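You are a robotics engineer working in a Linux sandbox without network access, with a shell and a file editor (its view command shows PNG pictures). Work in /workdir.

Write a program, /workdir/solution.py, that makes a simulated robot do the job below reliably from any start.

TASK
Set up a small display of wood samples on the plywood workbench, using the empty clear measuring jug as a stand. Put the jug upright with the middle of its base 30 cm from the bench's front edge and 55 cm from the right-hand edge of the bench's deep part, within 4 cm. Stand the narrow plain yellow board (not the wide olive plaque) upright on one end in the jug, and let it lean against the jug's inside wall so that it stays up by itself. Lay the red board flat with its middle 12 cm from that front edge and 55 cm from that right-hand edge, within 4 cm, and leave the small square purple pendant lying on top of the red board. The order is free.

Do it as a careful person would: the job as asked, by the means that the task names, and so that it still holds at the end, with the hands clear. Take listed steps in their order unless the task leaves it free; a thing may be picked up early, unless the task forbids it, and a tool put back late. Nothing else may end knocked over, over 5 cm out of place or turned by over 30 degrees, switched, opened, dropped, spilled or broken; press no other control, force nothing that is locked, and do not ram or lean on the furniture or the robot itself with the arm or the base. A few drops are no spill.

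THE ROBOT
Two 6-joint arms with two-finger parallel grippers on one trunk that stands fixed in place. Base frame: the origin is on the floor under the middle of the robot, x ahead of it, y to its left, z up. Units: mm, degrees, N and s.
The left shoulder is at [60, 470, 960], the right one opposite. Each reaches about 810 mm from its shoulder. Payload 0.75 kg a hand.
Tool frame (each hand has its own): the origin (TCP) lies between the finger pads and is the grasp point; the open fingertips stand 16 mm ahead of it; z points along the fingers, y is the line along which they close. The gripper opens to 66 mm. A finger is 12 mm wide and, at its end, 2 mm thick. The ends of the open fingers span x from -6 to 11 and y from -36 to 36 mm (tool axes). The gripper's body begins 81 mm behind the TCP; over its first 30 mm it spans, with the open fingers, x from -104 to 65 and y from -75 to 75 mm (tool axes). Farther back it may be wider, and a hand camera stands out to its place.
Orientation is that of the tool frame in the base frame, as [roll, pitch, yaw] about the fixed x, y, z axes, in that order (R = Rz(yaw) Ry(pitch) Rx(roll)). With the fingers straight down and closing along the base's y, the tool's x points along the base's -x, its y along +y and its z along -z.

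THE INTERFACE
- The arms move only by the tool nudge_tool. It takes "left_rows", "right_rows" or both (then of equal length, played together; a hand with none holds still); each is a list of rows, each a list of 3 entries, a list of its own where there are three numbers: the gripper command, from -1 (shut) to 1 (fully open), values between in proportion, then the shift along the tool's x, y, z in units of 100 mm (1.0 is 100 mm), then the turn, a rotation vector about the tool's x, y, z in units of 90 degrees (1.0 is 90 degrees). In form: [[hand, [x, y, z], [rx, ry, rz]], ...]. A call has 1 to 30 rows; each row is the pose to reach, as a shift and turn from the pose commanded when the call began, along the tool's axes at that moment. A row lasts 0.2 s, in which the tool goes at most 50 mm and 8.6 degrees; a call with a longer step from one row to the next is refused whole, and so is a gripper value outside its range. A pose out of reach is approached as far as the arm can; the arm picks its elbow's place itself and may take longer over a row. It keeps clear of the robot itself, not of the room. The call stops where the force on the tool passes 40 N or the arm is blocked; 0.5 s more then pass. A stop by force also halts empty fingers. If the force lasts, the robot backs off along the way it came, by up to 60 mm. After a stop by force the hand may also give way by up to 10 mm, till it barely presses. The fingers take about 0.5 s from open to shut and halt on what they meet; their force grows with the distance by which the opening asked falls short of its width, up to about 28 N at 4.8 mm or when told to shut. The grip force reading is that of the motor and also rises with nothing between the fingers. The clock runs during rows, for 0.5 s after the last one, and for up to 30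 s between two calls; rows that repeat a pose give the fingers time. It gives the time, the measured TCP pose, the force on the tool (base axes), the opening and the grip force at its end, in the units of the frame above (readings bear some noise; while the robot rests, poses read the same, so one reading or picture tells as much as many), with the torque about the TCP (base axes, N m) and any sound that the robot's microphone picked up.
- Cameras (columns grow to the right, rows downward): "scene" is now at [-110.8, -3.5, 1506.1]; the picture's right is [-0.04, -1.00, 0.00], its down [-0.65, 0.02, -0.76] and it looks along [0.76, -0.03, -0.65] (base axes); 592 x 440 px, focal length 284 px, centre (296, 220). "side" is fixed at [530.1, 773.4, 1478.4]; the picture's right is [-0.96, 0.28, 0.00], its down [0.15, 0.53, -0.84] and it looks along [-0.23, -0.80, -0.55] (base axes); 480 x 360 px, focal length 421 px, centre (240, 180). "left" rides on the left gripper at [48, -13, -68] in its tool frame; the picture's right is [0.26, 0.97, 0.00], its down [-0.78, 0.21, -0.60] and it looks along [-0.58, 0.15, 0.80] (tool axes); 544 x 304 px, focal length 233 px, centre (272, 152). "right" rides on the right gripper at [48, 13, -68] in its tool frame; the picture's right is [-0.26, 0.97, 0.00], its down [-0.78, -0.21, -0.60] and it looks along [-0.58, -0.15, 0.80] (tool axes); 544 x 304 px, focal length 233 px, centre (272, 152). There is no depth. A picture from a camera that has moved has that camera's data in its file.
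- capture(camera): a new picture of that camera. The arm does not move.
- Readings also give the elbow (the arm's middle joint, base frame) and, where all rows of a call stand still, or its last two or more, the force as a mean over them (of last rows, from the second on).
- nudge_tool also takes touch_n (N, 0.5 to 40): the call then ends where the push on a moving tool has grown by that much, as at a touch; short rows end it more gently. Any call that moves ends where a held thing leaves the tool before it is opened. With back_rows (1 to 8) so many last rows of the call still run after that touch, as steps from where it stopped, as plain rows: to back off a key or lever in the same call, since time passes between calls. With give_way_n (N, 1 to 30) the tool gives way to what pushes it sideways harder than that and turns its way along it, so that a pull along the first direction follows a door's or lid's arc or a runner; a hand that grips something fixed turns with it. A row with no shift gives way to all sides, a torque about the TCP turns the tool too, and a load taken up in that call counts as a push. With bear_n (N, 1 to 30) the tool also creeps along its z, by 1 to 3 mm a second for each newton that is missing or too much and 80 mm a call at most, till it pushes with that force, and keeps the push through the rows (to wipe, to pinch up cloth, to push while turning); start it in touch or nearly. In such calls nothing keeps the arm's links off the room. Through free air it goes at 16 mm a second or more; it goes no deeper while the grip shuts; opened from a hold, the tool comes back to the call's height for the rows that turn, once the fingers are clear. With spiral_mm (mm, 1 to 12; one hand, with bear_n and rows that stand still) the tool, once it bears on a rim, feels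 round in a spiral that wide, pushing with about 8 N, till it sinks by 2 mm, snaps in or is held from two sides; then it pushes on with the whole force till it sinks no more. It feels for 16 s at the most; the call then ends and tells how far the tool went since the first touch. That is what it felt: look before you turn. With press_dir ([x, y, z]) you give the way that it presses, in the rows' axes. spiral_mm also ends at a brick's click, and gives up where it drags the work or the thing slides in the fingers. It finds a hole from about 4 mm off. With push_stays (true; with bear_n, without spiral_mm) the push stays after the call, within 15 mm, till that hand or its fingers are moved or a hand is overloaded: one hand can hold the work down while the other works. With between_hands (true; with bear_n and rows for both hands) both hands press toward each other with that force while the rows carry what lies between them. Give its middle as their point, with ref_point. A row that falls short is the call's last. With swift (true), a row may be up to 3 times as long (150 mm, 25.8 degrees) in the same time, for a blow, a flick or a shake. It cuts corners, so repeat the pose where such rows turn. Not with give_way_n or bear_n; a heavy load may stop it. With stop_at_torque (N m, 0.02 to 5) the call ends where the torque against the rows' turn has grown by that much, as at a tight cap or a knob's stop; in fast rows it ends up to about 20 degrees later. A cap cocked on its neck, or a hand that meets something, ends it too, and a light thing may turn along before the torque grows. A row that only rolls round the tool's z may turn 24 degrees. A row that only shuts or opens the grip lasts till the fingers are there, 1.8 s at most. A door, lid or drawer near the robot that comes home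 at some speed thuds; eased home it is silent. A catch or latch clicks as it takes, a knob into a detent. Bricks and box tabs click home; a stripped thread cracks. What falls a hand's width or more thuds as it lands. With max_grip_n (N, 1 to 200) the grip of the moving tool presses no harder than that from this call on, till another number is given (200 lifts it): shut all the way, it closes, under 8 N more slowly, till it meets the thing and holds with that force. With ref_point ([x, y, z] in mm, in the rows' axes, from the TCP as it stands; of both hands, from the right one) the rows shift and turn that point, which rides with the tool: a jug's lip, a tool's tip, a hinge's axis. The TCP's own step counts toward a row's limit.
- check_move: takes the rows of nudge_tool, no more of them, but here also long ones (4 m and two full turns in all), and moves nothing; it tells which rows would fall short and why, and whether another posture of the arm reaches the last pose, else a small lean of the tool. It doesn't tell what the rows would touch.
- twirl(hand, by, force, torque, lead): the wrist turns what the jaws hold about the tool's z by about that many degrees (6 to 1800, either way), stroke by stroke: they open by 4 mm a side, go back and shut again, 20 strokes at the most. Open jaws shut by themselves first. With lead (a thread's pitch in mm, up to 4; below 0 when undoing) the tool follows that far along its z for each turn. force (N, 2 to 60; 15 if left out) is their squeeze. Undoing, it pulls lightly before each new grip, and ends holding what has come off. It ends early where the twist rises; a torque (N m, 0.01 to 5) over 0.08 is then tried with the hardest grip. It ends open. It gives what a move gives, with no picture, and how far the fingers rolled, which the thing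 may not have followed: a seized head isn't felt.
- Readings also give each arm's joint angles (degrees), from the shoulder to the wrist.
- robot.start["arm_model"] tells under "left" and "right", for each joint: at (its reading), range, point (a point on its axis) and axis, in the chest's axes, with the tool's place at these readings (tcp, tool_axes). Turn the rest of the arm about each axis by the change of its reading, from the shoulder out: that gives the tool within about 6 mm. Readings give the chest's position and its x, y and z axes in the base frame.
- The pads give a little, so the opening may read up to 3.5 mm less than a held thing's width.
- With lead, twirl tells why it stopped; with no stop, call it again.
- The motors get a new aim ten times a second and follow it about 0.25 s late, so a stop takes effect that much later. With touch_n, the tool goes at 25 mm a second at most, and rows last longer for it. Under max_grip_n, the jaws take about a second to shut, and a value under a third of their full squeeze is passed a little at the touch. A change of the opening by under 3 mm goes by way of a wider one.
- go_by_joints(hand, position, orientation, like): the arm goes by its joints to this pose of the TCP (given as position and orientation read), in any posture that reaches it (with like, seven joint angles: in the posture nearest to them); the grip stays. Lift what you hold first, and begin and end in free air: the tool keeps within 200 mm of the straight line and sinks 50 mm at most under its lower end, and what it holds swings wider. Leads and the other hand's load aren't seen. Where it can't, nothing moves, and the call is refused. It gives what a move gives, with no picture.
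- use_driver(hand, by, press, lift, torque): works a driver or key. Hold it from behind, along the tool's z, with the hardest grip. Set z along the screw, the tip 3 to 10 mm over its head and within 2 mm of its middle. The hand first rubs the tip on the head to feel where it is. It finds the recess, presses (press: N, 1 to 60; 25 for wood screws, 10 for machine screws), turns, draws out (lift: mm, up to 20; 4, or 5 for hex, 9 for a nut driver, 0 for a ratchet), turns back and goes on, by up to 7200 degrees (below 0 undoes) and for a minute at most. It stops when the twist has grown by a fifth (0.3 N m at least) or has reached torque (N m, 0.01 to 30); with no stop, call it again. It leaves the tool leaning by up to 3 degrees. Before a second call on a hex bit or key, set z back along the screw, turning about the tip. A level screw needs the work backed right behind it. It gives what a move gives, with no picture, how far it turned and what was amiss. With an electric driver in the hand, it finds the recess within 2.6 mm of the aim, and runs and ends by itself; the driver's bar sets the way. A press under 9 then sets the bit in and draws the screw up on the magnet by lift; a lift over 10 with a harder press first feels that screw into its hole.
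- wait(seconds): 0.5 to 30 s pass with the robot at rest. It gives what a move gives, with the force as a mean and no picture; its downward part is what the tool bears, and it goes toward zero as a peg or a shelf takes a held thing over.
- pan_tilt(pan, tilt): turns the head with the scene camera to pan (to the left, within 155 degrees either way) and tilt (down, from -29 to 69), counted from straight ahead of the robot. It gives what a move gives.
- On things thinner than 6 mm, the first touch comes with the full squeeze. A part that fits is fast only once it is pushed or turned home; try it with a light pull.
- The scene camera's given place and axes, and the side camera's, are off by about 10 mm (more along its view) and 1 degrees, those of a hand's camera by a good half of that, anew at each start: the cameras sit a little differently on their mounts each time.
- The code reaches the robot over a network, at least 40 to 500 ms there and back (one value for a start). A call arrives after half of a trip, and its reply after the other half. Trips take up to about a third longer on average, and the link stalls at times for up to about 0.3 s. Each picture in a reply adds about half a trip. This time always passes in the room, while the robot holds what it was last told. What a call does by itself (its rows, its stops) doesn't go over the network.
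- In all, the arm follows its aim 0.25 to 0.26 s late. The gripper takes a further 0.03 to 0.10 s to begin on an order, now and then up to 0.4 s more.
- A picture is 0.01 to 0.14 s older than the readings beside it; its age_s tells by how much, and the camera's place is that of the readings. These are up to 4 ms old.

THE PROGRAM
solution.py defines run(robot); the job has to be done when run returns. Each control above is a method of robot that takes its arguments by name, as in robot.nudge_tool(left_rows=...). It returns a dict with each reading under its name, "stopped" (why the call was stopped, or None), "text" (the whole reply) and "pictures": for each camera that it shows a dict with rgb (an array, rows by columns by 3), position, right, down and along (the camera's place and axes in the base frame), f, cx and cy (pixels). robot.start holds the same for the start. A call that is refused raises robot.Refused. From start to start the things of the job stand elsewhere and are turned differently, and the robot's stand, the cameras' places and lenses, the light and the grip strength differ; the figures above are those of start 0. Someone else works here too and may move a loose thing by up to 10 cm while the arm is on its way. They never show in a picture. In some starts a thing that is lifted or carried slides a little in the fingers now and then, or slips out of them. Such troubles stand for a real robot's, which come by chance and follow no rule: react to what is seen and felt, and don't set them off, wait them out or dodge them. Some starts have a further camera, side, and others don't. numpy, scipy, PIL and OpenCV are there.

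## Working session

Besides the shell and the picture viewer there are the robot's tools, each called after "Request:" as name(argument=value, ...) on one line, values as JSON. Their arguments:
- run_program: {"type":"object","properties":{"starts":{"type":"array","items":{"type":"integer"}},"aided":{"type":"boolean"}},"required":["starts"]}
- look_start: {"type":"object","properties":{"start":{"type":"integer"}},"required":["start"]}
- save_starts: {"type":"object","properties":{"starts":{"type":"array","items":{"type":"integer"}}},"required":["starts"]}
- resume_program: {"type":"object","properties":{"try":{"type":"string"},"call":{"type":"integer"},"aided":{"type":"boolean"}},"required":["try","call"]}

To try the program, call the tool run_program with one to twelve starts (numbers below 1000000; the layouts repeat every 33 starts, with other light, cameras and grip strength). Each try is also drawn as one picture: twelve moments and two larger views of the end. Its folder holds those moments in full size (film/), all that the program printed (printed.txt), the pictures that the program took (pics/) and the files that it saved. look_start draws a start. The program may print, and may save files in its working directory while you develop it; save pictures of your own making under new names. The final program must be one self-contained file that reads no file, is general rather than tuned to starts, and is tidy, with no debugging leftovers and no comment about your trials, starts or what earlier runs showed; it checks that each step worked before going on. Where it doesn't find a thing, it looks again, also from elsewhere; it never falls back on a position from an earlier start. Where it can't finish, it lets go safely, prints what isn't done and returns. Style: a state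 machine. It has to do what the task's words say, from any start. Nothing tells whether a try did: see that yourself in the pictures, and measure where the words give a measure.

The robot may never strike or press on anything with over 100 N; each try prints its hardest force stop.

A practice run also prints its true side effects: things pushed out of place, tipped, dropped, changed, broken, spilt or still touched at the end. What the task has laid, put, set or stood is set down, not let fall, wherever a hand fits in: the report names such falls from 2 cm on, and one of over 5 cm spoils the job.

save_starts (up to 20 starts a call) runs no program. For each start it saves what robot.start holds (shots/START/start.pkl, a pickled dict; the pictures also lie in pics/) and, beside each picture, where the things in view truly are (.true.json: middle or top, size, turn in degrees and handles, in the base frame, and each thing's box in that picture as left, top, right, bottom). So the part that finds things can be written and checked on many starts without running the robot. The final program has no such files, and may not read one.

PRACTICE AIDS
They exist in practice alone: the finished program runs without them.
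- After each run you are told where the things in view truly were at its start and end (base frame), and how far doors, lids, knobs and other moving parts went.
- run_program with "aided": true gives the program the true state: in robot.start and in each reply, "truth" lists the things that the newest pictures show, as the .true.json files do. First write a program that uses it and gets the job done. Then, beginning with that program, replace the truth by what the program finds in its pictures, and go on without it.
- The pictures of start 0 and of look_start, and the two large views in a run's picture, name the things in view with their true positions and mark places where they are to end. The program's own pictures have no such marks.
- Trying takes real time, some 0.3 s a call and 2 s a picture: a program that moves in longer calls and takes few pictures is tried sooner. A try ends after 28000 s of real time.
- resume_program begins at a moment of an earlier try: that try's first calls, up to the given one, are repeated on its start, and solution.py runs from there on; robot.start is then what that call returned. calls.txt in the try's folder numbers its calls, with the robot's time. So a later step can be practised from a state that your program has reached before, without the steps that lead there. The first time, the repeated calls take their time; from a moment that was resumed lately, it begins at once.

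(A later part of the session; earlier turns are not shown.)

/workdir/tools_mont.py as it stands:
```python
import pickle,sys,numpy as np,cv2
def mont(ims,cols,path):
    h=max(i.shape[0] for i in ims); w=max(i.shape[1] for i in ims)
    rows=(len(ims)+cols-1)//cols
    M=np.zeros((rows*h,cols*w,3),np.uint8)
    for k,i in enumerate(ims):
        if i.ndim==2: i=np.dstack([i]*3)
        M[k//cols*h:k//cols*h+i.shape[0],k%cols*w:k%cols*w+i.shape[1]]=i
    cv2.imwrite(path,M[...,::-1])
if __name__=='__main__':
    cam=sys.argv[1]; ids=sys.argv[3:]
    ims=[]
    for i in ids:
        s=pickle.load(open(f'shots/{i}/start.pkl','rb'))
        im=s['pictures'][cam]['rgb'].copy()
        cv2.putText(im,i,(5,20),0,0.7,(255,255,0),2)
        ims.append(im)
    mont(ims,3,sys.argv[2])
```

View /workdir/v/a.png

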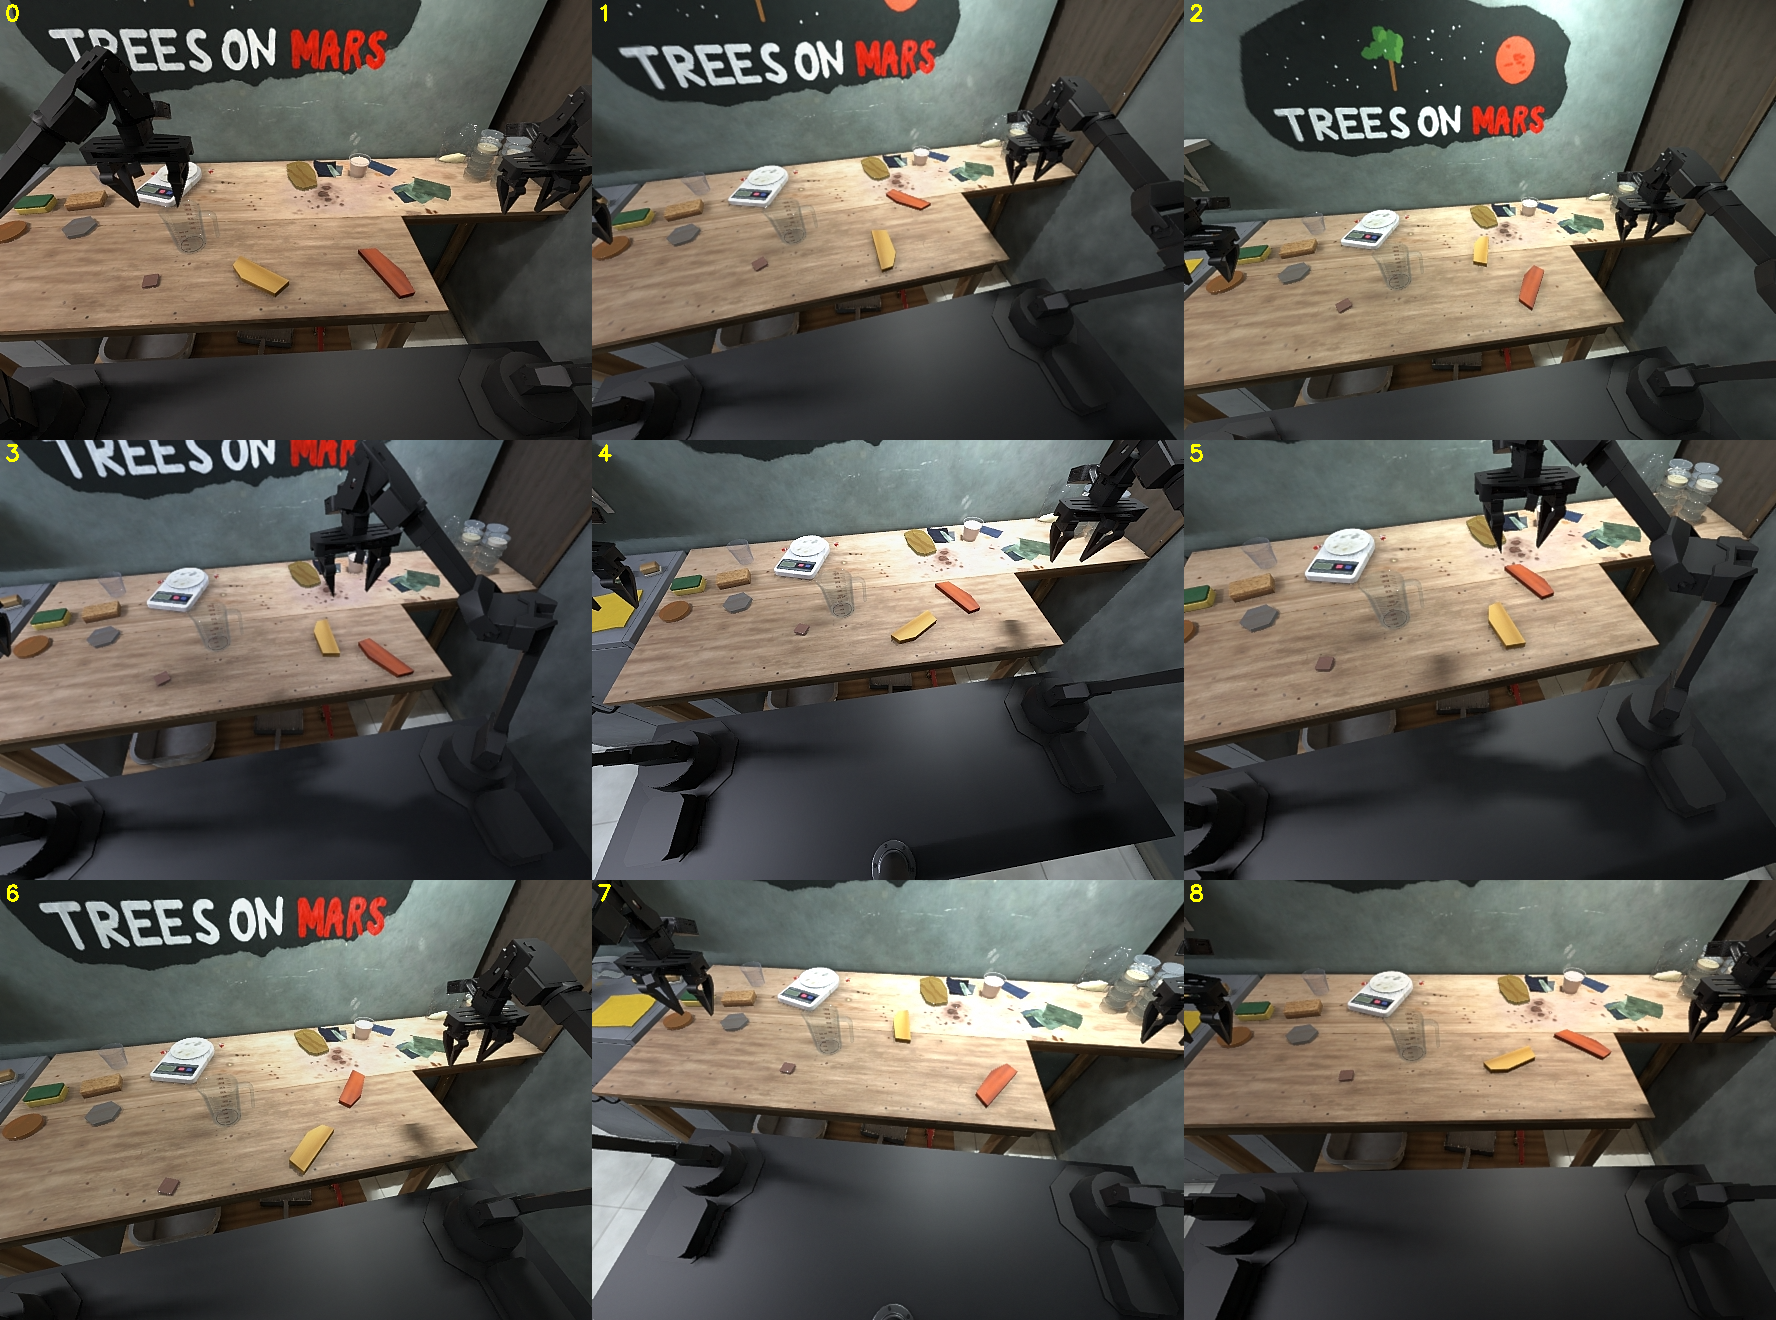

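View /workdir/v/b.png

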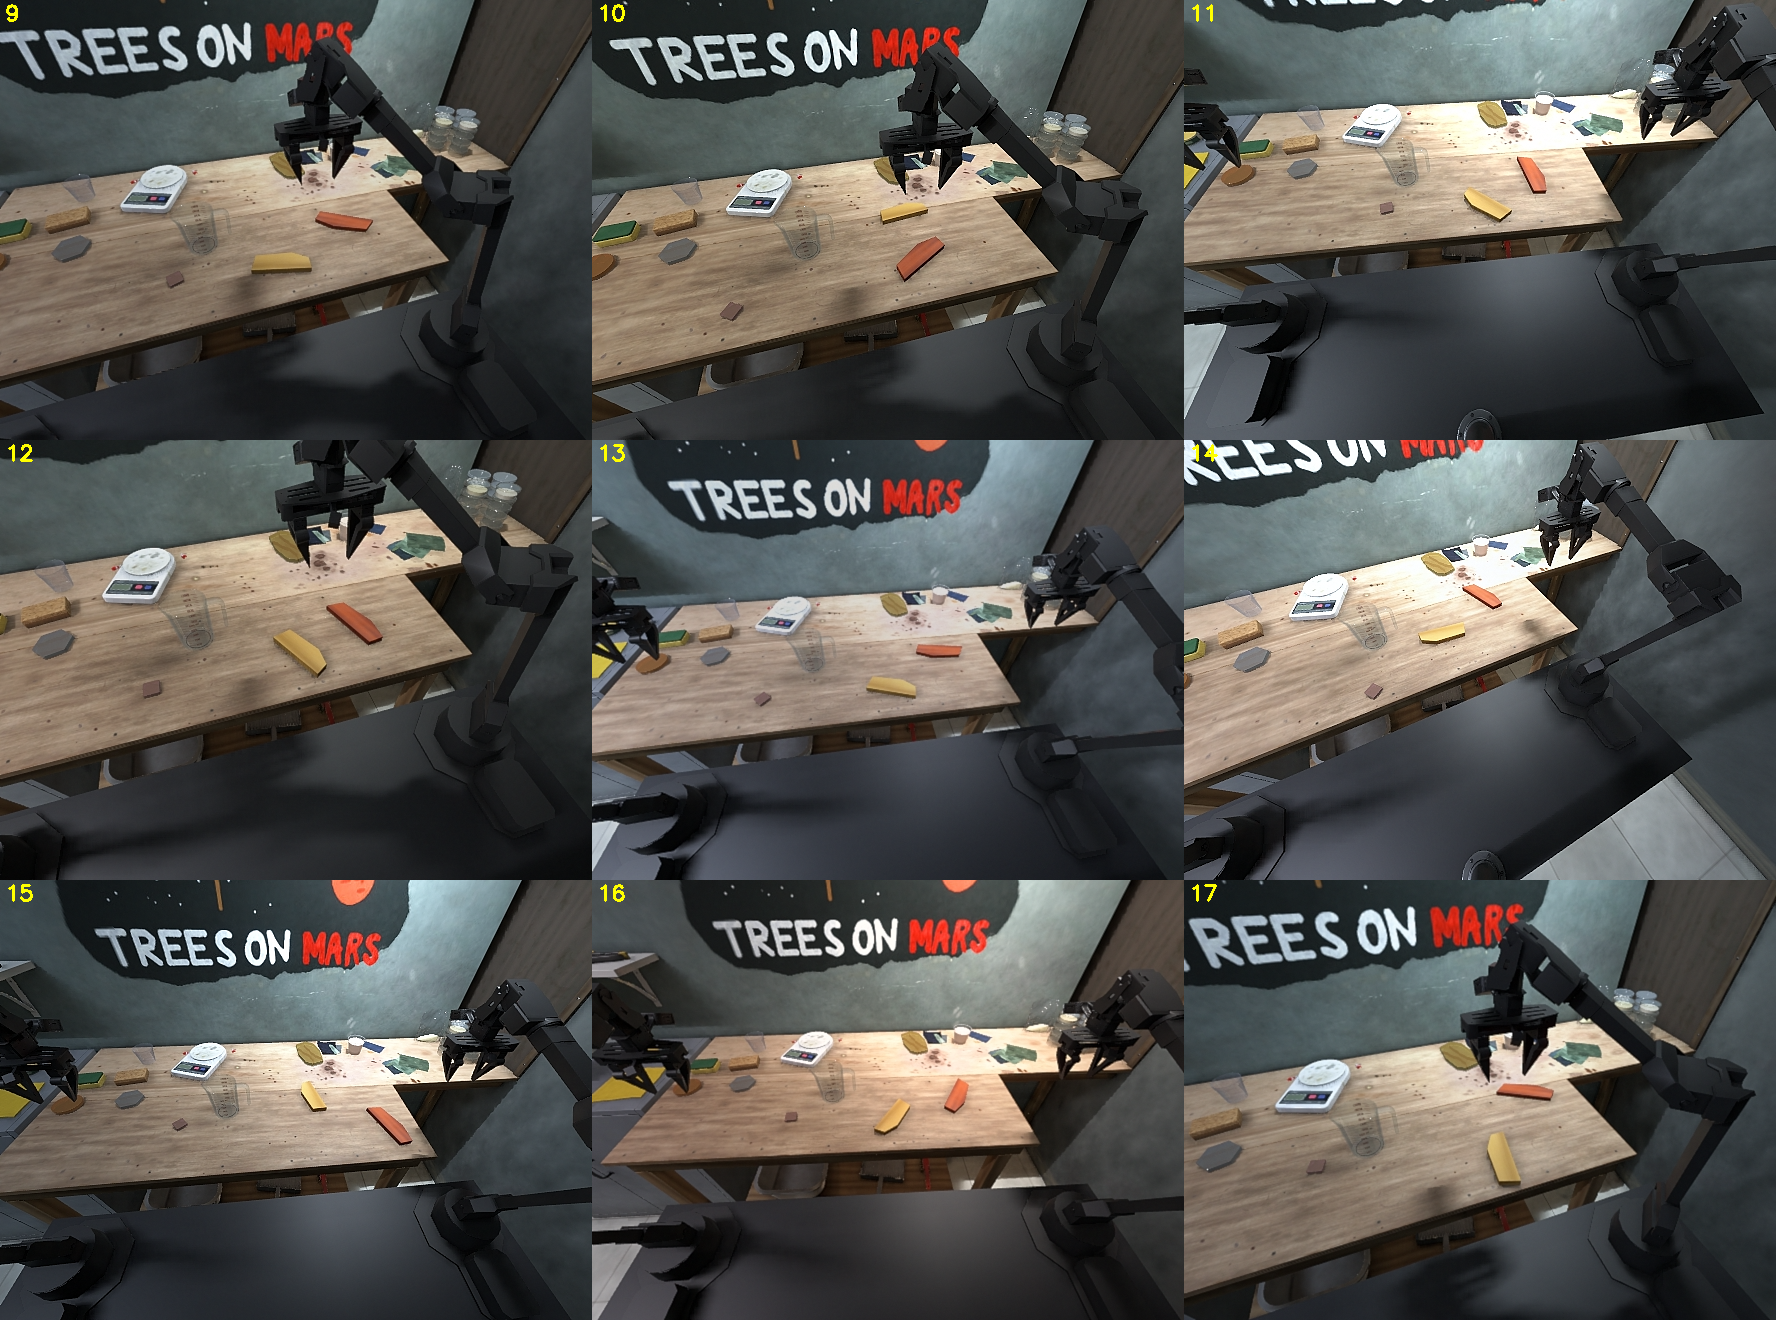

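```bash
mkdir -p /workdir/dev; cd /workdir; cat > dev/base.py <<'E'
import numpy as np, pickle
from scipy.spatial.transform import Rotation as Rot
def rpy(o): return Rot.from_euler('xyz',o,degrees=True).as_matrix()
def torpy(R): return [float(v) for v in Rot.from_matrix(R).as_euler('xyz',degrees=True)]
def Rz(a): return Rot.from_euler('z',a,degrees=True).as_matrix()
def Ry(a): return Rot.from_euler('y',a,degrees=True).as_matrix()
def Rx(a): return Rot.from_euler('x',a,degrees=True).as_matrix()
DOWN=np.diag([-1.,1,-1])
class X:
    def __init__(s,robot):
        s.r=robot; s.last=robot.start; s.log=[]; s.grip={'left':1.,'right':1.}
    def pose(s,h): return np.array(s.last[h+'_position']),rpy(s.last[h+'_orientation'])
    def keep(s,tag,r):
        s.log.append((tag,r)); 
        if 'left_position' in r: s.last=r
        return r
    def rel(s,h,dp,dR=np.eye(3),step=40,astep=8,hold=0,**kw):
        rv=Rot.from_matrix(dR).as_rotvec(degrees=True)
        n=int(max(1,np.ceil(np.linalg.norm(dp)/step),np.ceil(np.linalg.norm(rv)/astep)))
        rows=[[s.grip[h],list(map(float,np.array(dp)*k/n/100)),list(map(float,rv*k/n/90))] for k in range(1,n+1)]
        rows+= [rows[-1]]*hold
        return s.keep('nudge',s.r.nudge_tool(**{h+'_rows':rows},**kw))
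    def goto(s,h,p,R,**kw):
        p0,R0=s.pose(h)
        r=s.rel(h,R0.T@(np.array(p)-p0),R0.T@R,**kw)
        p1,R1=s.pose(h)
        print('goto',h,np.round(p,1),'err',np.round(p1-p,1),np.round(Rot.from_matrix(R1@R.T).as_rotvec(degrees=True),1),r['stopped'],r[h+'_force'],r[h+'_joint angles'],list(r.get('pictures',{})),'t',r['time'])
        return r
    def cap(s,c,tag=''): return s.keep('cap '+c+' '+tag,s.r.capture(camera=c))
    def save(s): pickle.dump(s.log,open('log.pkl','wb'))
def truth(r):
    return {t['name'].split()[0]:t for t in r['truth']}
E
cat > dev/e1.py <<'E'
def run(robot):
    x=X(robot)
    print(type(robot.start['truth']),robot.start['truth'])
    try:
        T=truth(robot.start)
        r=x.cap('left'); print(r.keys(), r['text'])
        def over(h,t,hs,flip=0):
            c=np.array(t['centre']); yaw=(t['yaw']+90)%180-90+flip
            R=Rz(yaw)@DOWN
            for z,b in hs:
                p=np.array([c[0],c[1],900+z])+R[:,0]*b
                r=x.goto(h,p,R); x.goto(h,p,R)
                x.cap(h,t['name'])
            print(r['text'])
        over('right',T['red'],[(200,60),(120,60),(70,40),(50,0)])
        x.goto('right',[300,-470,1150],DOWN)
        over('left',T['yellow'],[(200,60),(120,60),(70,40),(50,0)],-180)
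        x.goto('left',[340,200,1150],DOWN)
        over('left',T['purple'],[(150,30),(80,20),(40,0)])
        x.goto('left',[340,270,1150],DOWN)
        for p,R in [([400,270,1150],DOWN),([440,270,1100],DOWN),([400,270,1080],DOWN),([380,290,1060],Rz(-20)@Ry(-20)@DOWN)]:
            x.goto('left',p,R); x.cap('left','jug')
        x.goto('left',[300,470,1150],DOWN)
        r=x.keep('pt',robot.pan_tilt(pan=10,tilt=48)); print(r['text'],list(r.get('pictures',{})))
        x.cap('scene')
    finally: x.save()
E
cat dev/base.py dev/e1.py > solution.py
```

```text
(no output)
```

Request:
run_program(starts=[0], aided=true)

```text
start 0: the program ran to its end; ended at 42 s after 48 calls; force stops 0; side effects: none; picture: runs/002_start0/film.png
truly, at the start (base frame, mm): measuring jug middle [480.0, 256.0, 962.0], turned -90.0 degrees; workbench top [590.0, 263.0, 900.0], turned -90.0 degrees; yellow hardwood offcut middle [343.0, 71.0, 909.0], turned 56.0 degrees; red hardwood offcut middle [350.0, -268.0, 908.0], turned -154.0 degrees; purple pendant blank middle [349.0, 345.0, 904.0], turned -126.0 degrees
truly, at the end (base frame, mm): measuring jug middle [480.0, 256.0, 962.0], turned -90.0 degrees; workbench top [590.0, 263.0, 900.0], turned -90.0 degrees; yellow hardwood offcut middle [343.0, 71.0, 909.0], turned 56.0 degrees; red hardwood offcut middle [350.0, -268.0, 908.0], turned -154.0 degrees; purple pendant blank middle [349.0, 345.0, 904.0], turned -126.0 degrees; blue six-sided coaster middle [565.0, 630.0, 905.0], turned -75.0 degrees
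truly, parts that move: blue scale tare button slides from 0 (shut) to 2 (open) mm: -0 at the start, -0 to -0 on the way, -0 at the end; pink scale power button slides from 0 (shut) to 2 (open) mm: -0 at the start, -0 to -0 on the way, -0 at the end
 0.0, 117.1, 0.0, 66.3, 77.6] [] t 30.9
goto left [349. 345. 940.] err [ 0.4  0.1 -2.1] [0.2 0.1 0.1] None [4.5, -2.2, 5.4] [23.4, -3.1, 0.0, 117.8, -0.1, 65.5, 77.5] [] t 31.7
time: 30.9
left_position: [350.1, 344.1, 941.5]
left_orientation: [179.8, 0.0, -125.9]
left_force: [2.5, -2.0, 5.6]
left_ft_torque: [0.11, 0.25, 0.04]
left_width: 66.2
left_gripper_force: 0.0
left_joint angles: [23.5, -3.2, 0.0, 117.1, 0.0, 66.3, 77.6]
left_elbow: [100.6, 451.7, 1261.2]
right_position: [303.3, -471.0, 1147.8]
right_orientation: [179.4, -0.2, -180.0]
right_force: [2.2, 0.8, -1.7]
right_ft_torque: [-0.03, -0.2, -0.04]
right_width: 66.0
right_gripper_force: 0.1
right_joint angles: [-0.7, -19.4, 0.0, 93.0, 0.6, 106.7, -0.6]
right_elbow: [16.4, -471.9, 1261.6]
left joints allow a turn about the tool's z of: [250.0, -90.0]
chest position: [0.1, 0.1, 960.1]
chest axes: [[1.0, 0.0, 0.0], [0.0, 1.0, 0.0], [0.0, 0.0, 1.0]]
head pan, tilt: [-2.1, 40.3]
goto left [ 340  270 1150] err [-2.9  3.3 -6.2] [0.2 0.3 0.6] None [-10.2, 8.5, -11.9] [35.3, -1.3, 0.0, 75.4, 0.1, 106.4, 35.9] [] t 33.8
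goto left [ 400  270 1150] err [-1.9 -2.3  1.3] [ 0.  -0.  -0.4] None [-14.8, 8.7, -14.9] [30.9, 10.6, 0.0, 58.5, 0.0, 110.9, 30.5] [] t 34.8
goto left [ 440  270 1100] err [ 2.1 -2.3  7.1] [-0.3 -0.4 -0.3] None [4.1, -2.6, 7.3] [27.9, 16.0, 0.0, 59.5, 0.0, 104.0, 27.5] [] t 35.9
goto left [ 400  270 1080] err [  6.9   0.7 -13.7] [0.7 1.5 0.2] None [17.2, -8.0, 7.1] [29.8, 9.1, 0.0, 77.2, 0.1, 95.4, 29.9] [] t 37.0
goto left [ 380  290 1060] err [-3.5  0.4  2. ] [ 0.1 -0.3  0.3] None [10.8, -7.8, 6.5] [32.0, -11.8, 0.0, 105.0, -4.7, 67.2, 13.2] [] t 38.6
goto left [ 300  470 1150] err [-0.1  1.7 -3.4] [-1.1  0.3 -0.3] None [-1.0, -0.3, -9.4] [-1.3, -20.0, 0.0, 93.7, 1.2, 106.7, -1.4] [] t 40.5
time: 41.7
left_position: [299.7, 473.0, 1148.1]
left_orientation: [-178.9, -0.2, 179.7]
left_force: [0.2, -1.6, -7.5]
left_ft_torque: [0.01, -0.32, 0.07]
left_width: 66.2
left_gripper_force: 0.1
left_joint angles: [-1.7, -20.1, 0.0, 93.5, 1.2, 106.9, -1.7]
left_elbow: [12.7, 470.7, 1260.9]
right_position: [303.0, -471.1, 1148.8]
right_orientation: [179.4, -0.1, 179.9]
right_force: [3.6, 0.4, 1.3]
right_ft_torque: [-0.08, -0.03, -0.05]
right_width: 66.0
right_gripper_force: 0.1
right_joint angles: [-0.8, -19.5, 0.0, 92.9, 0.6, 106.8, -0.6]
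right_elbow: [16.4, -471.9, 1261.6]
chest position: [0.1, 0.1, 960.1]
chest axes: [[1.0, 0.0, 0.0], [0.0, 1.0, 0.0], [0.0, 0.0, 1.0]]
head pan, tilt: [10.1, 47.9] []
```

```bash
cd /workdir/runs/002_start0; ls . pics; head -c 2500 printed.txt; grep goto printed.txt | cut -c1-200; head -20 calls.txt
```

```text
.:
calls.txt
film
film.png
log.pkl
pics
printed.txt
solution.py

pics:
000_left.json
000_left.png
000_right.json
000_right.png
000_scene.json
000_scene.png
000_side.json
000_side.png
001_left.json
001_left.png
004_right.json
004_right.png
007_right.json
007_right.png
011_right.json
011_right.png
014_right.json
014_right.png
019_left.json
019_left.png
022_left.json
022_left.png
025_left.json
025_left.png
029_left.json
029_left.png
034_left.json
034_left.png
037_left.json
037_left.png
040_left.json
040_left.png
044_left.json
044_left.png
046_left.json
046_left.png
048_left.json
048_left.png
050_left.json
050_left.png
054_scene.json
054_scene.png
<class 'list'> [{'name': 'measuring jug', 'centre': [480.0, 256.0, 962.0], 'size': [148.0, 100.0, 125.0], 'yaw': -90.0, 'tilt': 0, 'foot_top_z': [900.0, 1025.0], 'handles': [[480.0, 188.0, 969.0]]}, {'name': 'workbench', 'top': [590.0, 263.0, 900.0], 'size': [1295.0, 720.0], 'yaw': -90.0}, {'name': 'yellow hardwood offcut', 'centre': [343.0, 71.0, 909.0], 'size': [160.0, 56.0, 19.0], 'yaw': 56.0, 'tilt': 0, 'foot_top_z': [900.0, 919.0]}, {'name': 'red hardwood offcut', 'centre': [350.0, -268.0, 908.0], 'size': [180.0, 60.0, 16.0], 'yaw': -154.0, 'tilt': 0, 'foot_top_z': [900.0, 916.0]}, {'name': 'purple pendant blank', 'centre': [349.0, 345.0, 904.0], 'size': [49.0, 49.0, 8.0], 'yaw': -126.0, 'tilt': 0, 'foot_top_z': [900.0, 908.0]}]
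dict_keys(['stopped', 'text', 'taken', 'truth', 'pictures']) taken
goto right [ 296.1 -294.3 1100. ] err [-2.  -1.5  2.8] [-0.1 -0.4 -0.3] None [-2.2, -1.4, 2.3] [36.9, -12.5, 0.0, 95.5, -0.3, 96.8, 11.0] [] t 1.8
goto right [ 296.1 -294.3 1100. ] err [-0.2  0.3 -0.2] [-0.1 -0.   0.3] None [-5.2, -2.5, 0.4] [36.8, -11.9, 0.0, 95.5, -0.1, 96.5, 10.4] [] t 2.6
goto right [ 296.1 -294.3 1020. ] err [1.2 2.8 3. ] [-0.  -0.2 -0.1] None [1.7, 0.5, 6.9] [37.0, -11.3, 0.0, 109.6, -0.1, 81.6, 11.1] [] t 3.7
goto right [ 296.1 -294.3 1020. ] err [ 0.4  1.3 -3.2] [-0.1 -0.  -0.2] None [3.2, 2.2, 6.5] [36.9, -11.3, 0.0, 110.7, -0.1, 80.6, 11.0] [] t 4.5
goto right [ 314.  -285.5  970. ] err [-1.9 -1.1  3.6] [ 0.2 -0.   0.3] None [1.0, 2.2, 7.6] [35.9, -6.4, 0.0, 114.2, 0.2, 72.2, 9.5] [] t 5.6
goto right [ 314.  -285.5  970. ] err [ 0.8 -0.3 -2. ] [0.2 0.1 0.2] None [2.1, 1.1, 7.0] [35.7, -5.6, 0.0, 114.3, 0.2, 71.2, 9.4] [] t 6.3
goto right [ 350. -268.  950.] err [-4.4 -3.7 -5.5] [-0.4  0.9 -0.2] None [-12.3, -7.8, -2.0] [34.7, 2.7, 0.0, 109.5, 0.2, 68.9, 8.8] [] t 7.4
goto right [ 350. -268.  950.] err [ 1.7  0.3 -1. ] [-0.3 -0.  -0.2] None [-10.7, -9.2, -3.5] [34.9, 3.0, 0.0, 108.0, -0.3, 69.1, 9.2] [] t 8.2
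time: 7.4
left_position: [285.1, 210.8, 1212.7]
left_orientation: [179.5, -0.4, 179.9]
left_force: [-1.7, 2.2, -3.4]
left_ft_torque: [-0.17, -0.12, -0.03]
left_width: 66.2
left_gripper_force: 0.1
left_joint angles: [49.0, 6.3, 0.0, 51.2, 0.0, 123.1, 48.9]
left_elbow: [121.5, 399.7, 1252.9]
right_position: [345.6, -271.7, 944.5]
right_orientation: [180.0, -1.0, -154.2]
right_force: [-12.3, -7.8, -2.0]
right_ft_torque: [-0.21, 0.26, -0.06]
right_width: 66.0
right_gripper_force: 0.0
right_joint angles: [34.7, 2.7, 0.0, 109.5, 0.2, 68goto right [ 296.1 -294.3 1100. ] err [-2.  -1.5  2.8] [-0.1 -0.4 -0.3] None [-2.2, -1.4, 2.3] [36.9, -12.5, 0.0, 95.5, -0.3, 96.8, 11.0] [] t 1.8
goto right [ 296.1 -294.3 1100. ] err [-0.2  0.3 -0.2] [-0.1 -0.   0.3] None [-5.2, -2.5, 0.4] [36.8, -11.9, 0.0, 95.5, -0.1, 96.5, 10.4] [] t 2.6
goto right [ 296.1 -294.3 1020. ] err [1.2 2.8 3. ] [-0.  -0.2 -0.1] None [1.7, 0.5, 6.9] [37.0, -11.3, 0.0, 109.6, -0.1, 81.6, 11.1] [] t 3.7
goto right [ 296.1 -294.3 1020. ] err [ 0.4  1.3 -3.2] [-0.1 -0.  -0.2] None [3.2, 2.2, 6.5] [36.9, -11.3, 0.0, 110.7, -0.1, 80.6, 11.0] [] t 4.5
goto right [ 314.  -285.5  970. ] err [-1.9 -1.1  3.6] [ 0.2 -0.   0.3] None [1.0, 2.2, 7.6] [35.9, -6.4, 0.0, 114.2, 0.2, 72.2, 9.5] [] t 5.6
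goto right [ 314.  -285.5  970. ] err [ 0.8 -0.3 -2. ] [0.2 0.1 0.2] None [2.1, 1.1, 7.0] [35.7, -5.6, 0.0, 114.3, 0.2, 71.2, 9.4] [] t 6.3
goto right [ 350. -268.  950.] err [-4.4 -3.7 -5.5] [-0.4  0.9 -0.2] None [-12.3, -7.8, -2.0] [34.7, 2.7, 0.0, 109.5, 0.2, 68.9, 8.8] [] t 7.4
goto right [ 350. -268.  950.] err [ 1.7  0.3 -1. ] [-0.3 -0.  -0.2] None [-10.7, -9.2, -3.5] [34.9, 3.0, 0.0, 108.0, -0.3, 69.1, 9.2] [] t 8.2
goto right [ 300 -470 1150] err [ 3.9 -0.1 -6.8] [0.5 0.9 0.1] None [0.0, 0.7, -9.6] [-0.4, -19.1, 0.0, 93.7, 0.5, 106.4, -0.4] [] t 10.5
goto left [ 376.6  120.7 1100. ] err [-1.2 -0.2  0.8] [-0.1  0.1  0.3] None [-18.4, 19.1, -14.2] [47.9, 26.5, 0.0, 44.3, 0.1, 109.1, -75.8] [] t 14.4
goto left [ 376.6  120.7 1100. ] err [-0.1  0.1  0.7] [-0.1 -0.1 -0.2] None [-11.5, 11.7, -6.7] [47.9, 26.7, 0.0, 44.0, -0.1, 109.3, -76.4] [] t 15.2
goto left [ 376.6  120.7 1020. ] err [  2.7  -3.1 -14.3] [ 1.4  1.1 -0.2] None [17.3, -17.9, 4.5] [47.8, 25.2, 0.0, 64.9, -0.1, 91.6, -76.4] [] t 16.5
goto left [ 376.6  120.7 1020. ] err [-0.5  0.2  0.7] [-0.1 -0.2  0.1] None [15.9, -16.9, 6.8] [47.9, 22.7, 0.0, 66.1, -0.1, 91.1, -76.0] [] t 17.3
goto left [365.4 104.2 970. ] err [ 0.6  1.8 16.1] [-1.4 -1.2  0. ] None [4.8, -4.5, 6.7] [49.9, 22.6, 0.0, 72.8, 0.0, 82.7, -74.0] [] t 18.5
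goto left [365.4 104.2 970. ] err [-0.9  0.   1. ] [-0.2 -0.2 -0. ] None [0.2, 1.4, 4.4] [50.3, 24.3, 0.0, 73.1, -0.2, 82.4, -73.8] [] t 19.4
goto left [343.  71. 950.] err [-0.8  4.2 -3.7] [0.8 0.6 0. ] None [-11.3, 16.8, -3.4] [54.4, 27.9, 0.0, 71.9, 0.0, 81.1, -69.6] [] t 20.5
goto left [343.  71. 950.] err [-0.1 -1.3 -0.9] [0.1 0.  0. ] None [-11.6, 17.3, -3.5] [54.8, 28.3, 0.0, 70.8, -0.1, 81.1, -69.2] [] t 21.2
goto left [ 340  200 1150] err [  2.5  -4.3 -12.4] [ 0.6  0.9 -0.6] None [-2.2, 1.0, -9.3] [44.0, 10.3, 0.0, 61.7, 0.2, 109.1, 43.5] [] t 25.1
goto left [ 331.4  320.7 1050. ] err [1.  0.3 5.6] [-1.  -0.2  0.1] None [12.8, -6.9, 5.8] [28.2, -9.6, 0.0, 101.6, 0.8, 87.4, 82.2] [] t 27.1
goto left [ 331.4  320.7 1050. ] err [-0.6  2.3  0. ] [-0.4 -0.2  0.6] None [13.0, -5.8, 6.8] [28.4, -9.9, 0.0, 102.9, 0.3, 86.6, 82.9] [] t 27.9
goto left [337.2 328.8 980. ] err [-1.8 -1.2  9.1] [-0.5 -1.1  0.2] None [1.3, -2.8, 7.3] [27.4, -8.3, 0.0, 113.1, 0.0, 74.0, 81.5] [] t 29.0
goto left [337.2 328.8 980. ] err [-0.   0.2 -1.2] [ 0.1 -0.1 -0.4] None [1.3, -1.9, 5.9] [27.0, -6.8, 0.0, 113.5, 0.0, 73.3, 80.6] [] t 29.8
goto left [349. 345. 940.] err [ 1.1 -0.9  1.5] [0.1 0.2 0.1] None [2.5, -2.0, 5.6] [23.5, -3.2, 0.0, 117.1, 0.0, 66.3, 77.6] [] t 30.9
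goto left [349. 345. 940.] err [ 0.4  0.1 -2.1] [0.2 0.1 0.1] None [4.5, -2.2, 5.4] [23.4, -3.1, 0.0, 117.8, -0.1, 65.5, 77.5] [] t 31.7
goto left [ 340  270 1150] err [-2.9  3.3 -6.2] [0.2 0.3 0.6] None [-10.2, 8.5, -11.9] [35.3, -1.3, 0.0, 75.4, 0.1, 106.4, 35.9] [] t 33.8
goto left [ 400  270 1150] err [-1.9 -2.3  1.3] [ 0.  -0.  -0.4] None [-14.8, 8.7, -14.9] [30.9, 10.6, 0.0, 58.5, 0.0, 110.9, 30.5] [] t 34.8
goto left [ 440  270 1100] err [ 2.1 -2.3  7.1] [-0.3 -0.4 -0.3] None [4.1, -2.6, 7.3] [27.9, 16.0, 0.0, 59.5, 0.0, 104.0, 27.5] [] t 35.9
goto left [ 400  270 1080] err [  6.9   0.7 -13.7] [0.7 1.5 0.2] None [17.2, -8.0, 7.1] [29.8, 9.1, 0.0, 77.2, 0.1, 95.4, 29.9] [] t 37.0
goto left [ 380  290 1060] err [-3.5  0.4  2. ] [ 0.1 -0.3  0.3] None [10.8, -7.8, 6.5] [32.0, -11.8, 0.0, 105.0, -4.7, 67.2, 13.2] [] t 38.6
goto left [ 300  470 1150] err [-0.1  1.7 -3.4] [-1.1  0.3 -0.3] None [-1.0, -0.3, -9.4] [-1.3, -20.0, 0.0, 93.7, 1.2, 106.7, -1.4] [] t 40.5
1 0.1 s capture
2 1.8 s nudge_tool
3 2.6 s nudge_tool
4 2.6 s capture
5 3.7 s nudge_tool
6 4.5 s nudge_tool
7 4.5 s capture
8 5.6 s nudge_tool
9 6.3 s nudge_tool
10 6.4 s capture
11 7.4 s nudge_tool
12 8.2 s nudge_tool
13 8.3 s capture
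14 10.5 s nudge_tool
15 14.4 s nudge_tool
16 15.2 s nudge_tool
17 15.2 s capture
18 16.5 s nudge_tool
19 17.3 s nudge_tool
20 17.4 s capture
```

```bash
cd /workdir; cat > dev/m.py <<'E'
import sys,cv2,numpy as np
sys.path.insert(0,'/workdir')
from tools_mont import mont
# usage: m.py out cols scale files...
out,cols,sc=sys.argv[1],int(sys.argv[2]),float(sys.argv[3])
ims=[]
for f in sys.argv[4:]:
    im=cv2.imread(f)[...,::-1]
    im=cv2.resize(im,None,fx=sc,fy=sc,interpolation=cv2.INTER_CUBIC if sc>1 else cv2.INTER_AREA).copy()
    cv2.putText(im,f.split('/')[-1][:-4],(3,14),0,0.5,(255,255,0),1)
    ims.append(im)
mont(ims,cols,out)
E
P=runs/002_start0/pics; python3 dev/m.py v/a.png 3 1 $P/004_right.png $P/007_right.png $P/011_right.png $P/014_right.png $P/019_left.png $P/022_left.png $P/025_left.png $P/029_left.png $P/034_left.png $P/037_left.png $P/040_left.png;  python3 dev/m.py v/b.png 2 1.7 $P/044_left.png $P/046_left.png $P/048_left.png $P/050_left.png
```

```text
(no output)
```

View /workdir/v/a.png

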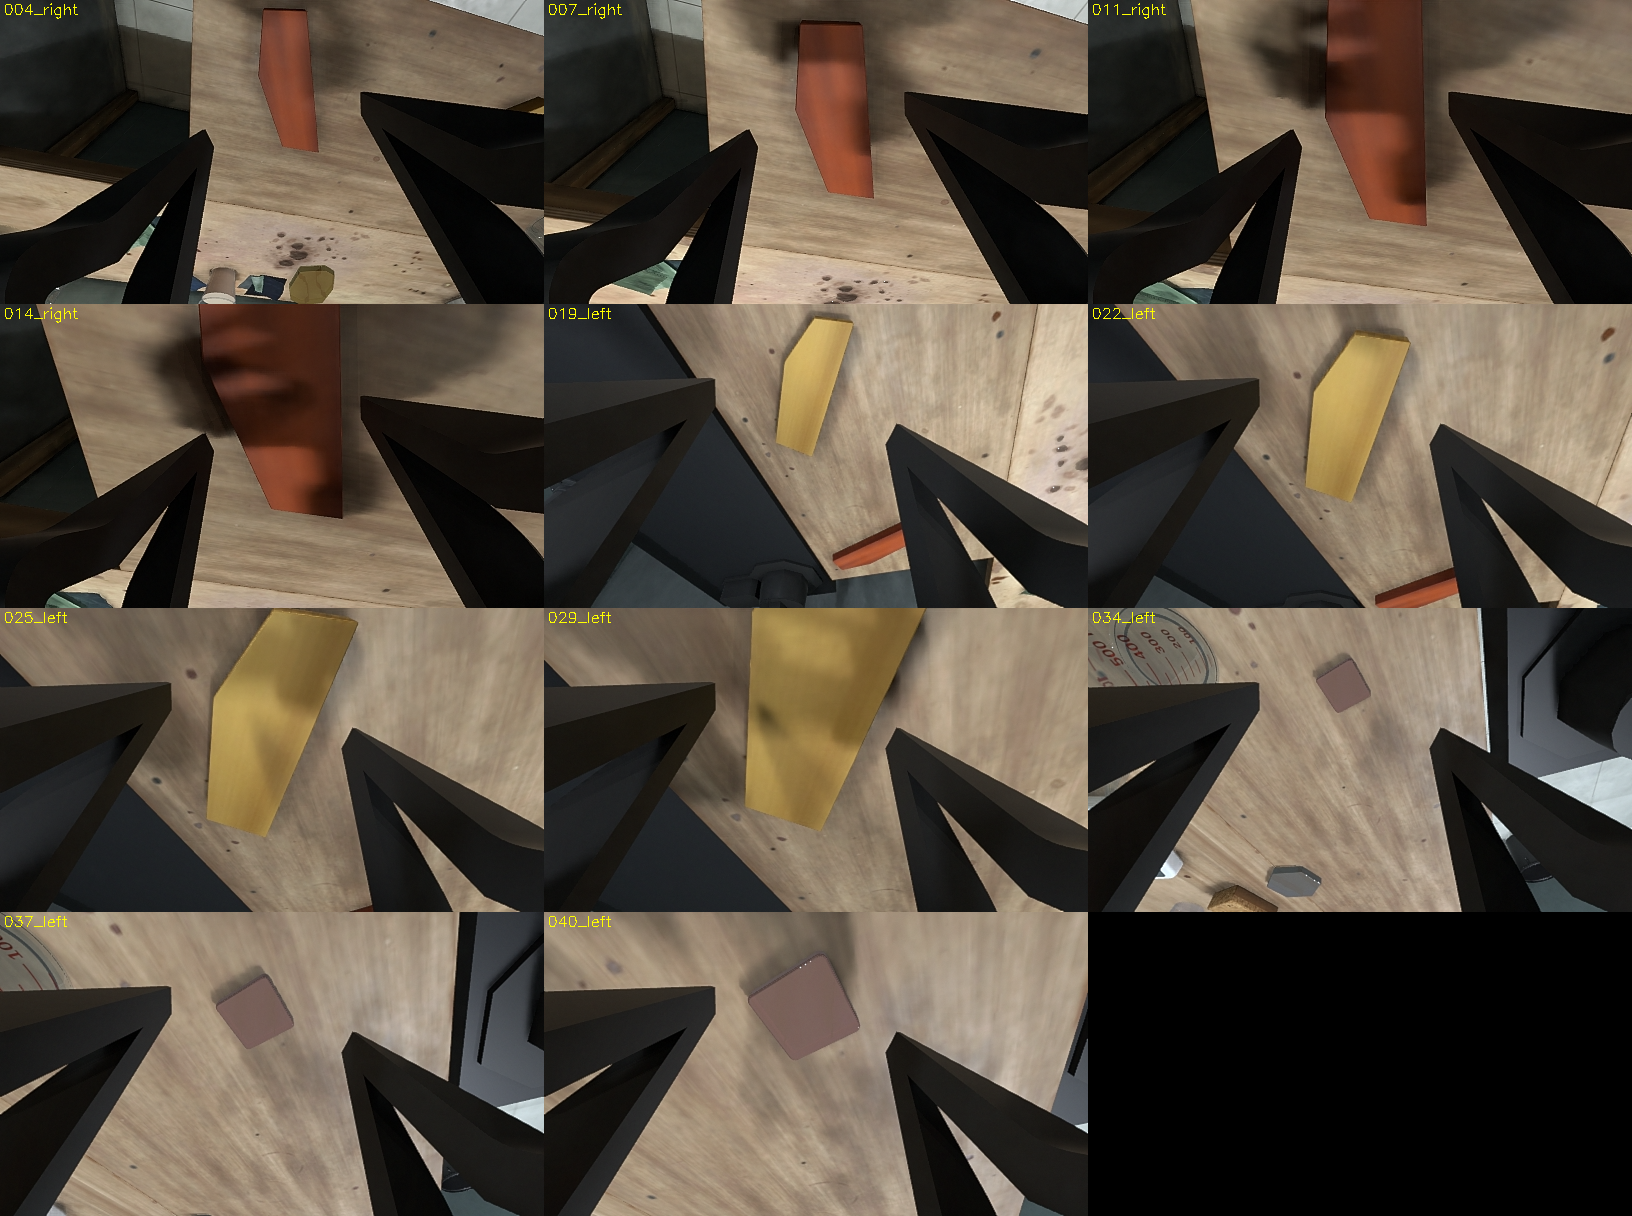

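View /workdir/v/b.png

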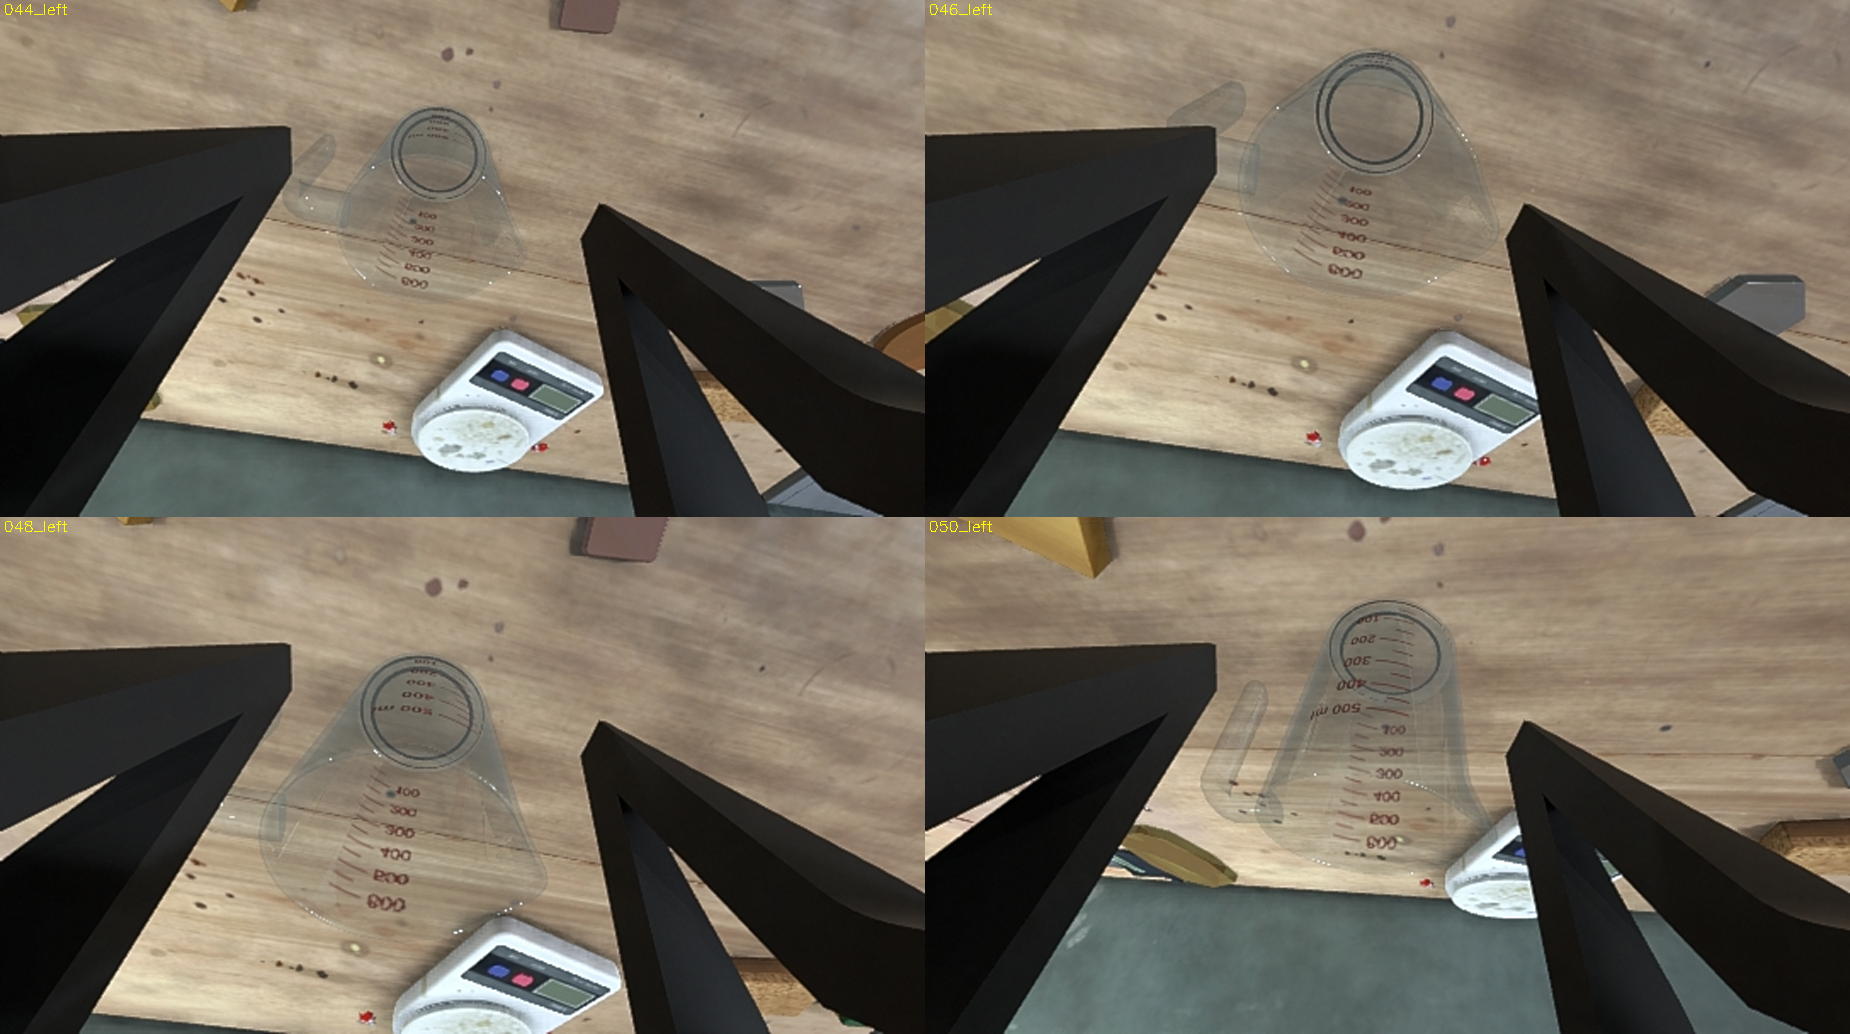

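```bash
cd /workdir; cat > dev/z.py <<'E'
import sys,cv2,numpy as np
sys.path.insert(0,'/workdir')
from tools_mont import mont
P='runs/002_start0/pics/'
ims=[]
for f,(x,y) in [('034_left',(165,88)),('034_left',(350,135)),('007_right',(205,143)),('007_right',(368,103))]:
    im=cv2.imread(P+f+'.png')[...,::-1]
    c=im[y-30:y+50,x-40:x+40].astype(float)
    c=(255*(c/255)**0.55).astype(np.uint8)
    c=cv2.resize(c,None,fx=5,fy=5,interpolation=cv2.INTER_NEAREST)
    ims.append(c)
mont(ims,4,'v/a.png')
import json
for h in ('left','right'):
    s=1 if h=='left' else -1
    pos=np.array([48,-13*s,-68]);
    import pickle
    from scipy.spatial.transform import Rotation as Rot
    L=[]
    for i in range(20):
        st=pickle.load(open(f'shots/{i}/start.pkl','rb'))
        R=Rot.from_euler('xyz',st[h+'_orientation'],degrees=True).as_matrix(); p=np.array(st[h+'_position']); c=st['pictures'][h]
        L.append(np.r_[R.T@(c['position']-p),R.T@c['right'],R.T@c['down'],R.T@c['along'],c['f']])
    L=np.array(L); np.set_printoptions(precision=4,suppress=True,linewidth=200)
    print(h,L.mean(0),L.std(0),sep='\n')
    m=L.mean(0); A=m[3:12].reshape(3,3)
    for P3 in [(6,33,16),(-6,33,16),(6,-33,16),(-6,-33,16),(6,35,16),(6,-35,16)]:
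        q=A@(np.array(P3)-m[:3]); print(P3,np.array([272,152])+232.8*q[:2]/q[2])
E
python3 dev/z.py
```

```text
left
[ 47.6147 -12.6189 -67.5343   0.2558   0.9667  -0.0001  -0.7756   0.2051  -0.597   -0.5771   0.1528   0.8022 232.8   ]
[0.4136 0.3483 0.1892 0.001  0.0003 0.001  0.0006 0.0009 0.0006 0.0007 0.001  0.0004 0.    ]
(6, 33, 16) [351.4589 132.4313]
(-6, 33, 16) [339.4044 154.372 ]
(6, -33, 16) [191.6225  94.3368]
(-6, -33, 16) [189.9583 121.3918]
(6, 35, 16) [355.7906 133.4637]
(6, -35, 16) [186.2046  93.0456]
right
[ 47.6016  12.6593 -68.2128  -0.2565   0.9666  -0.0002  -0.7755  -0.2059  -0.5968  -0.5769  -0.1529   0.8024 232.8   ]
[1.1594 1.0289 0.1938 0.0009 0.0002 0.0011 0.0007 0.0008 0.0008 0.0007 0.0012 0.0006 0.    ]
(6, 33, 16) [351.7738  93.6271]
(-6, 33, 16) [353.4968 120.5769]
(6, -33, 16) [192.915  131.7105]
(-6, -33, 16) [204.899  153.5827]
(6, 35, 16) [357.1554  92.337 ]
(6, -35, 16) [188.6074 132.7432]
```

View /workdir/v/a.png

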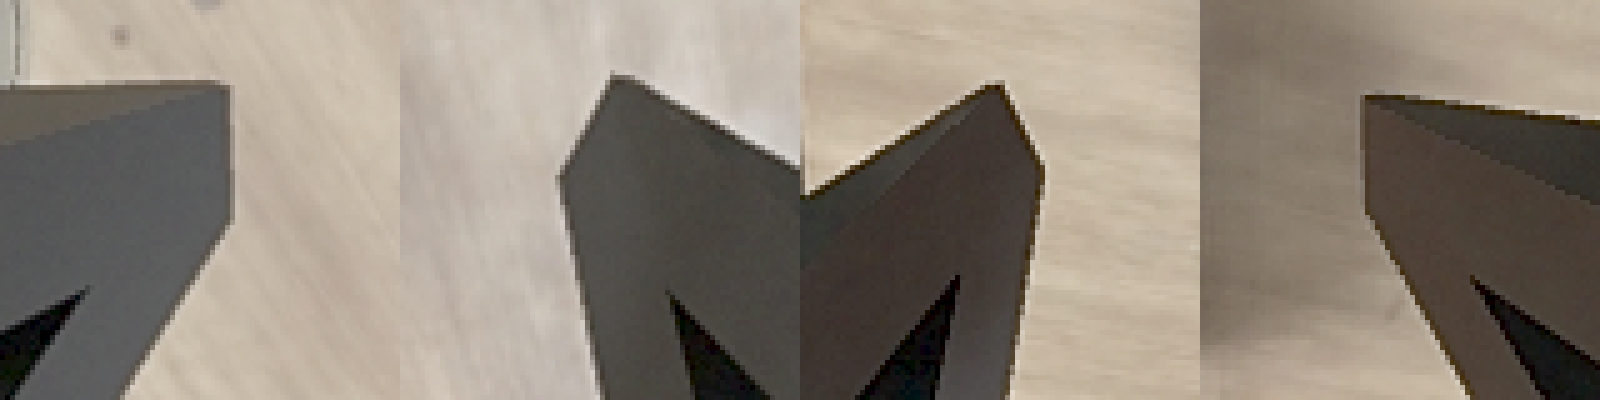

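```bash
cd /workdir; cat > dev/z.py <<'E'
import sys,cv2,numpy as np,pickle
sys.path.insert(0,'/workdir')
from tools_mont import mont
ims=[]
for i in range(10):
  st=pickle.load(open(f'shots/{i}/start.pkl','rb'))
  for h in ('left','right'):
    im=st['pictures'][h]['rgb'].copy()
    for p in ([(191.6,94.3),(190,121.4),(351.5,132.4),(339.4,154.4)] if h=='left' else [(351.8,93.6),(353.5,120.6),(192.9,131.7),(204.9,153.6)]):
        cv2.circle(im,(int(p[0]),int(p[1])),2,(0,255,0),-1)
    c=im[50:210,120:420]
    c=(255*(c/255)**0.7).astype(np.uint8)
    ims.append(c)
mont(ims,4,'v/a.png')
E
python3 dev/z.py
```

```text
(no output)
```

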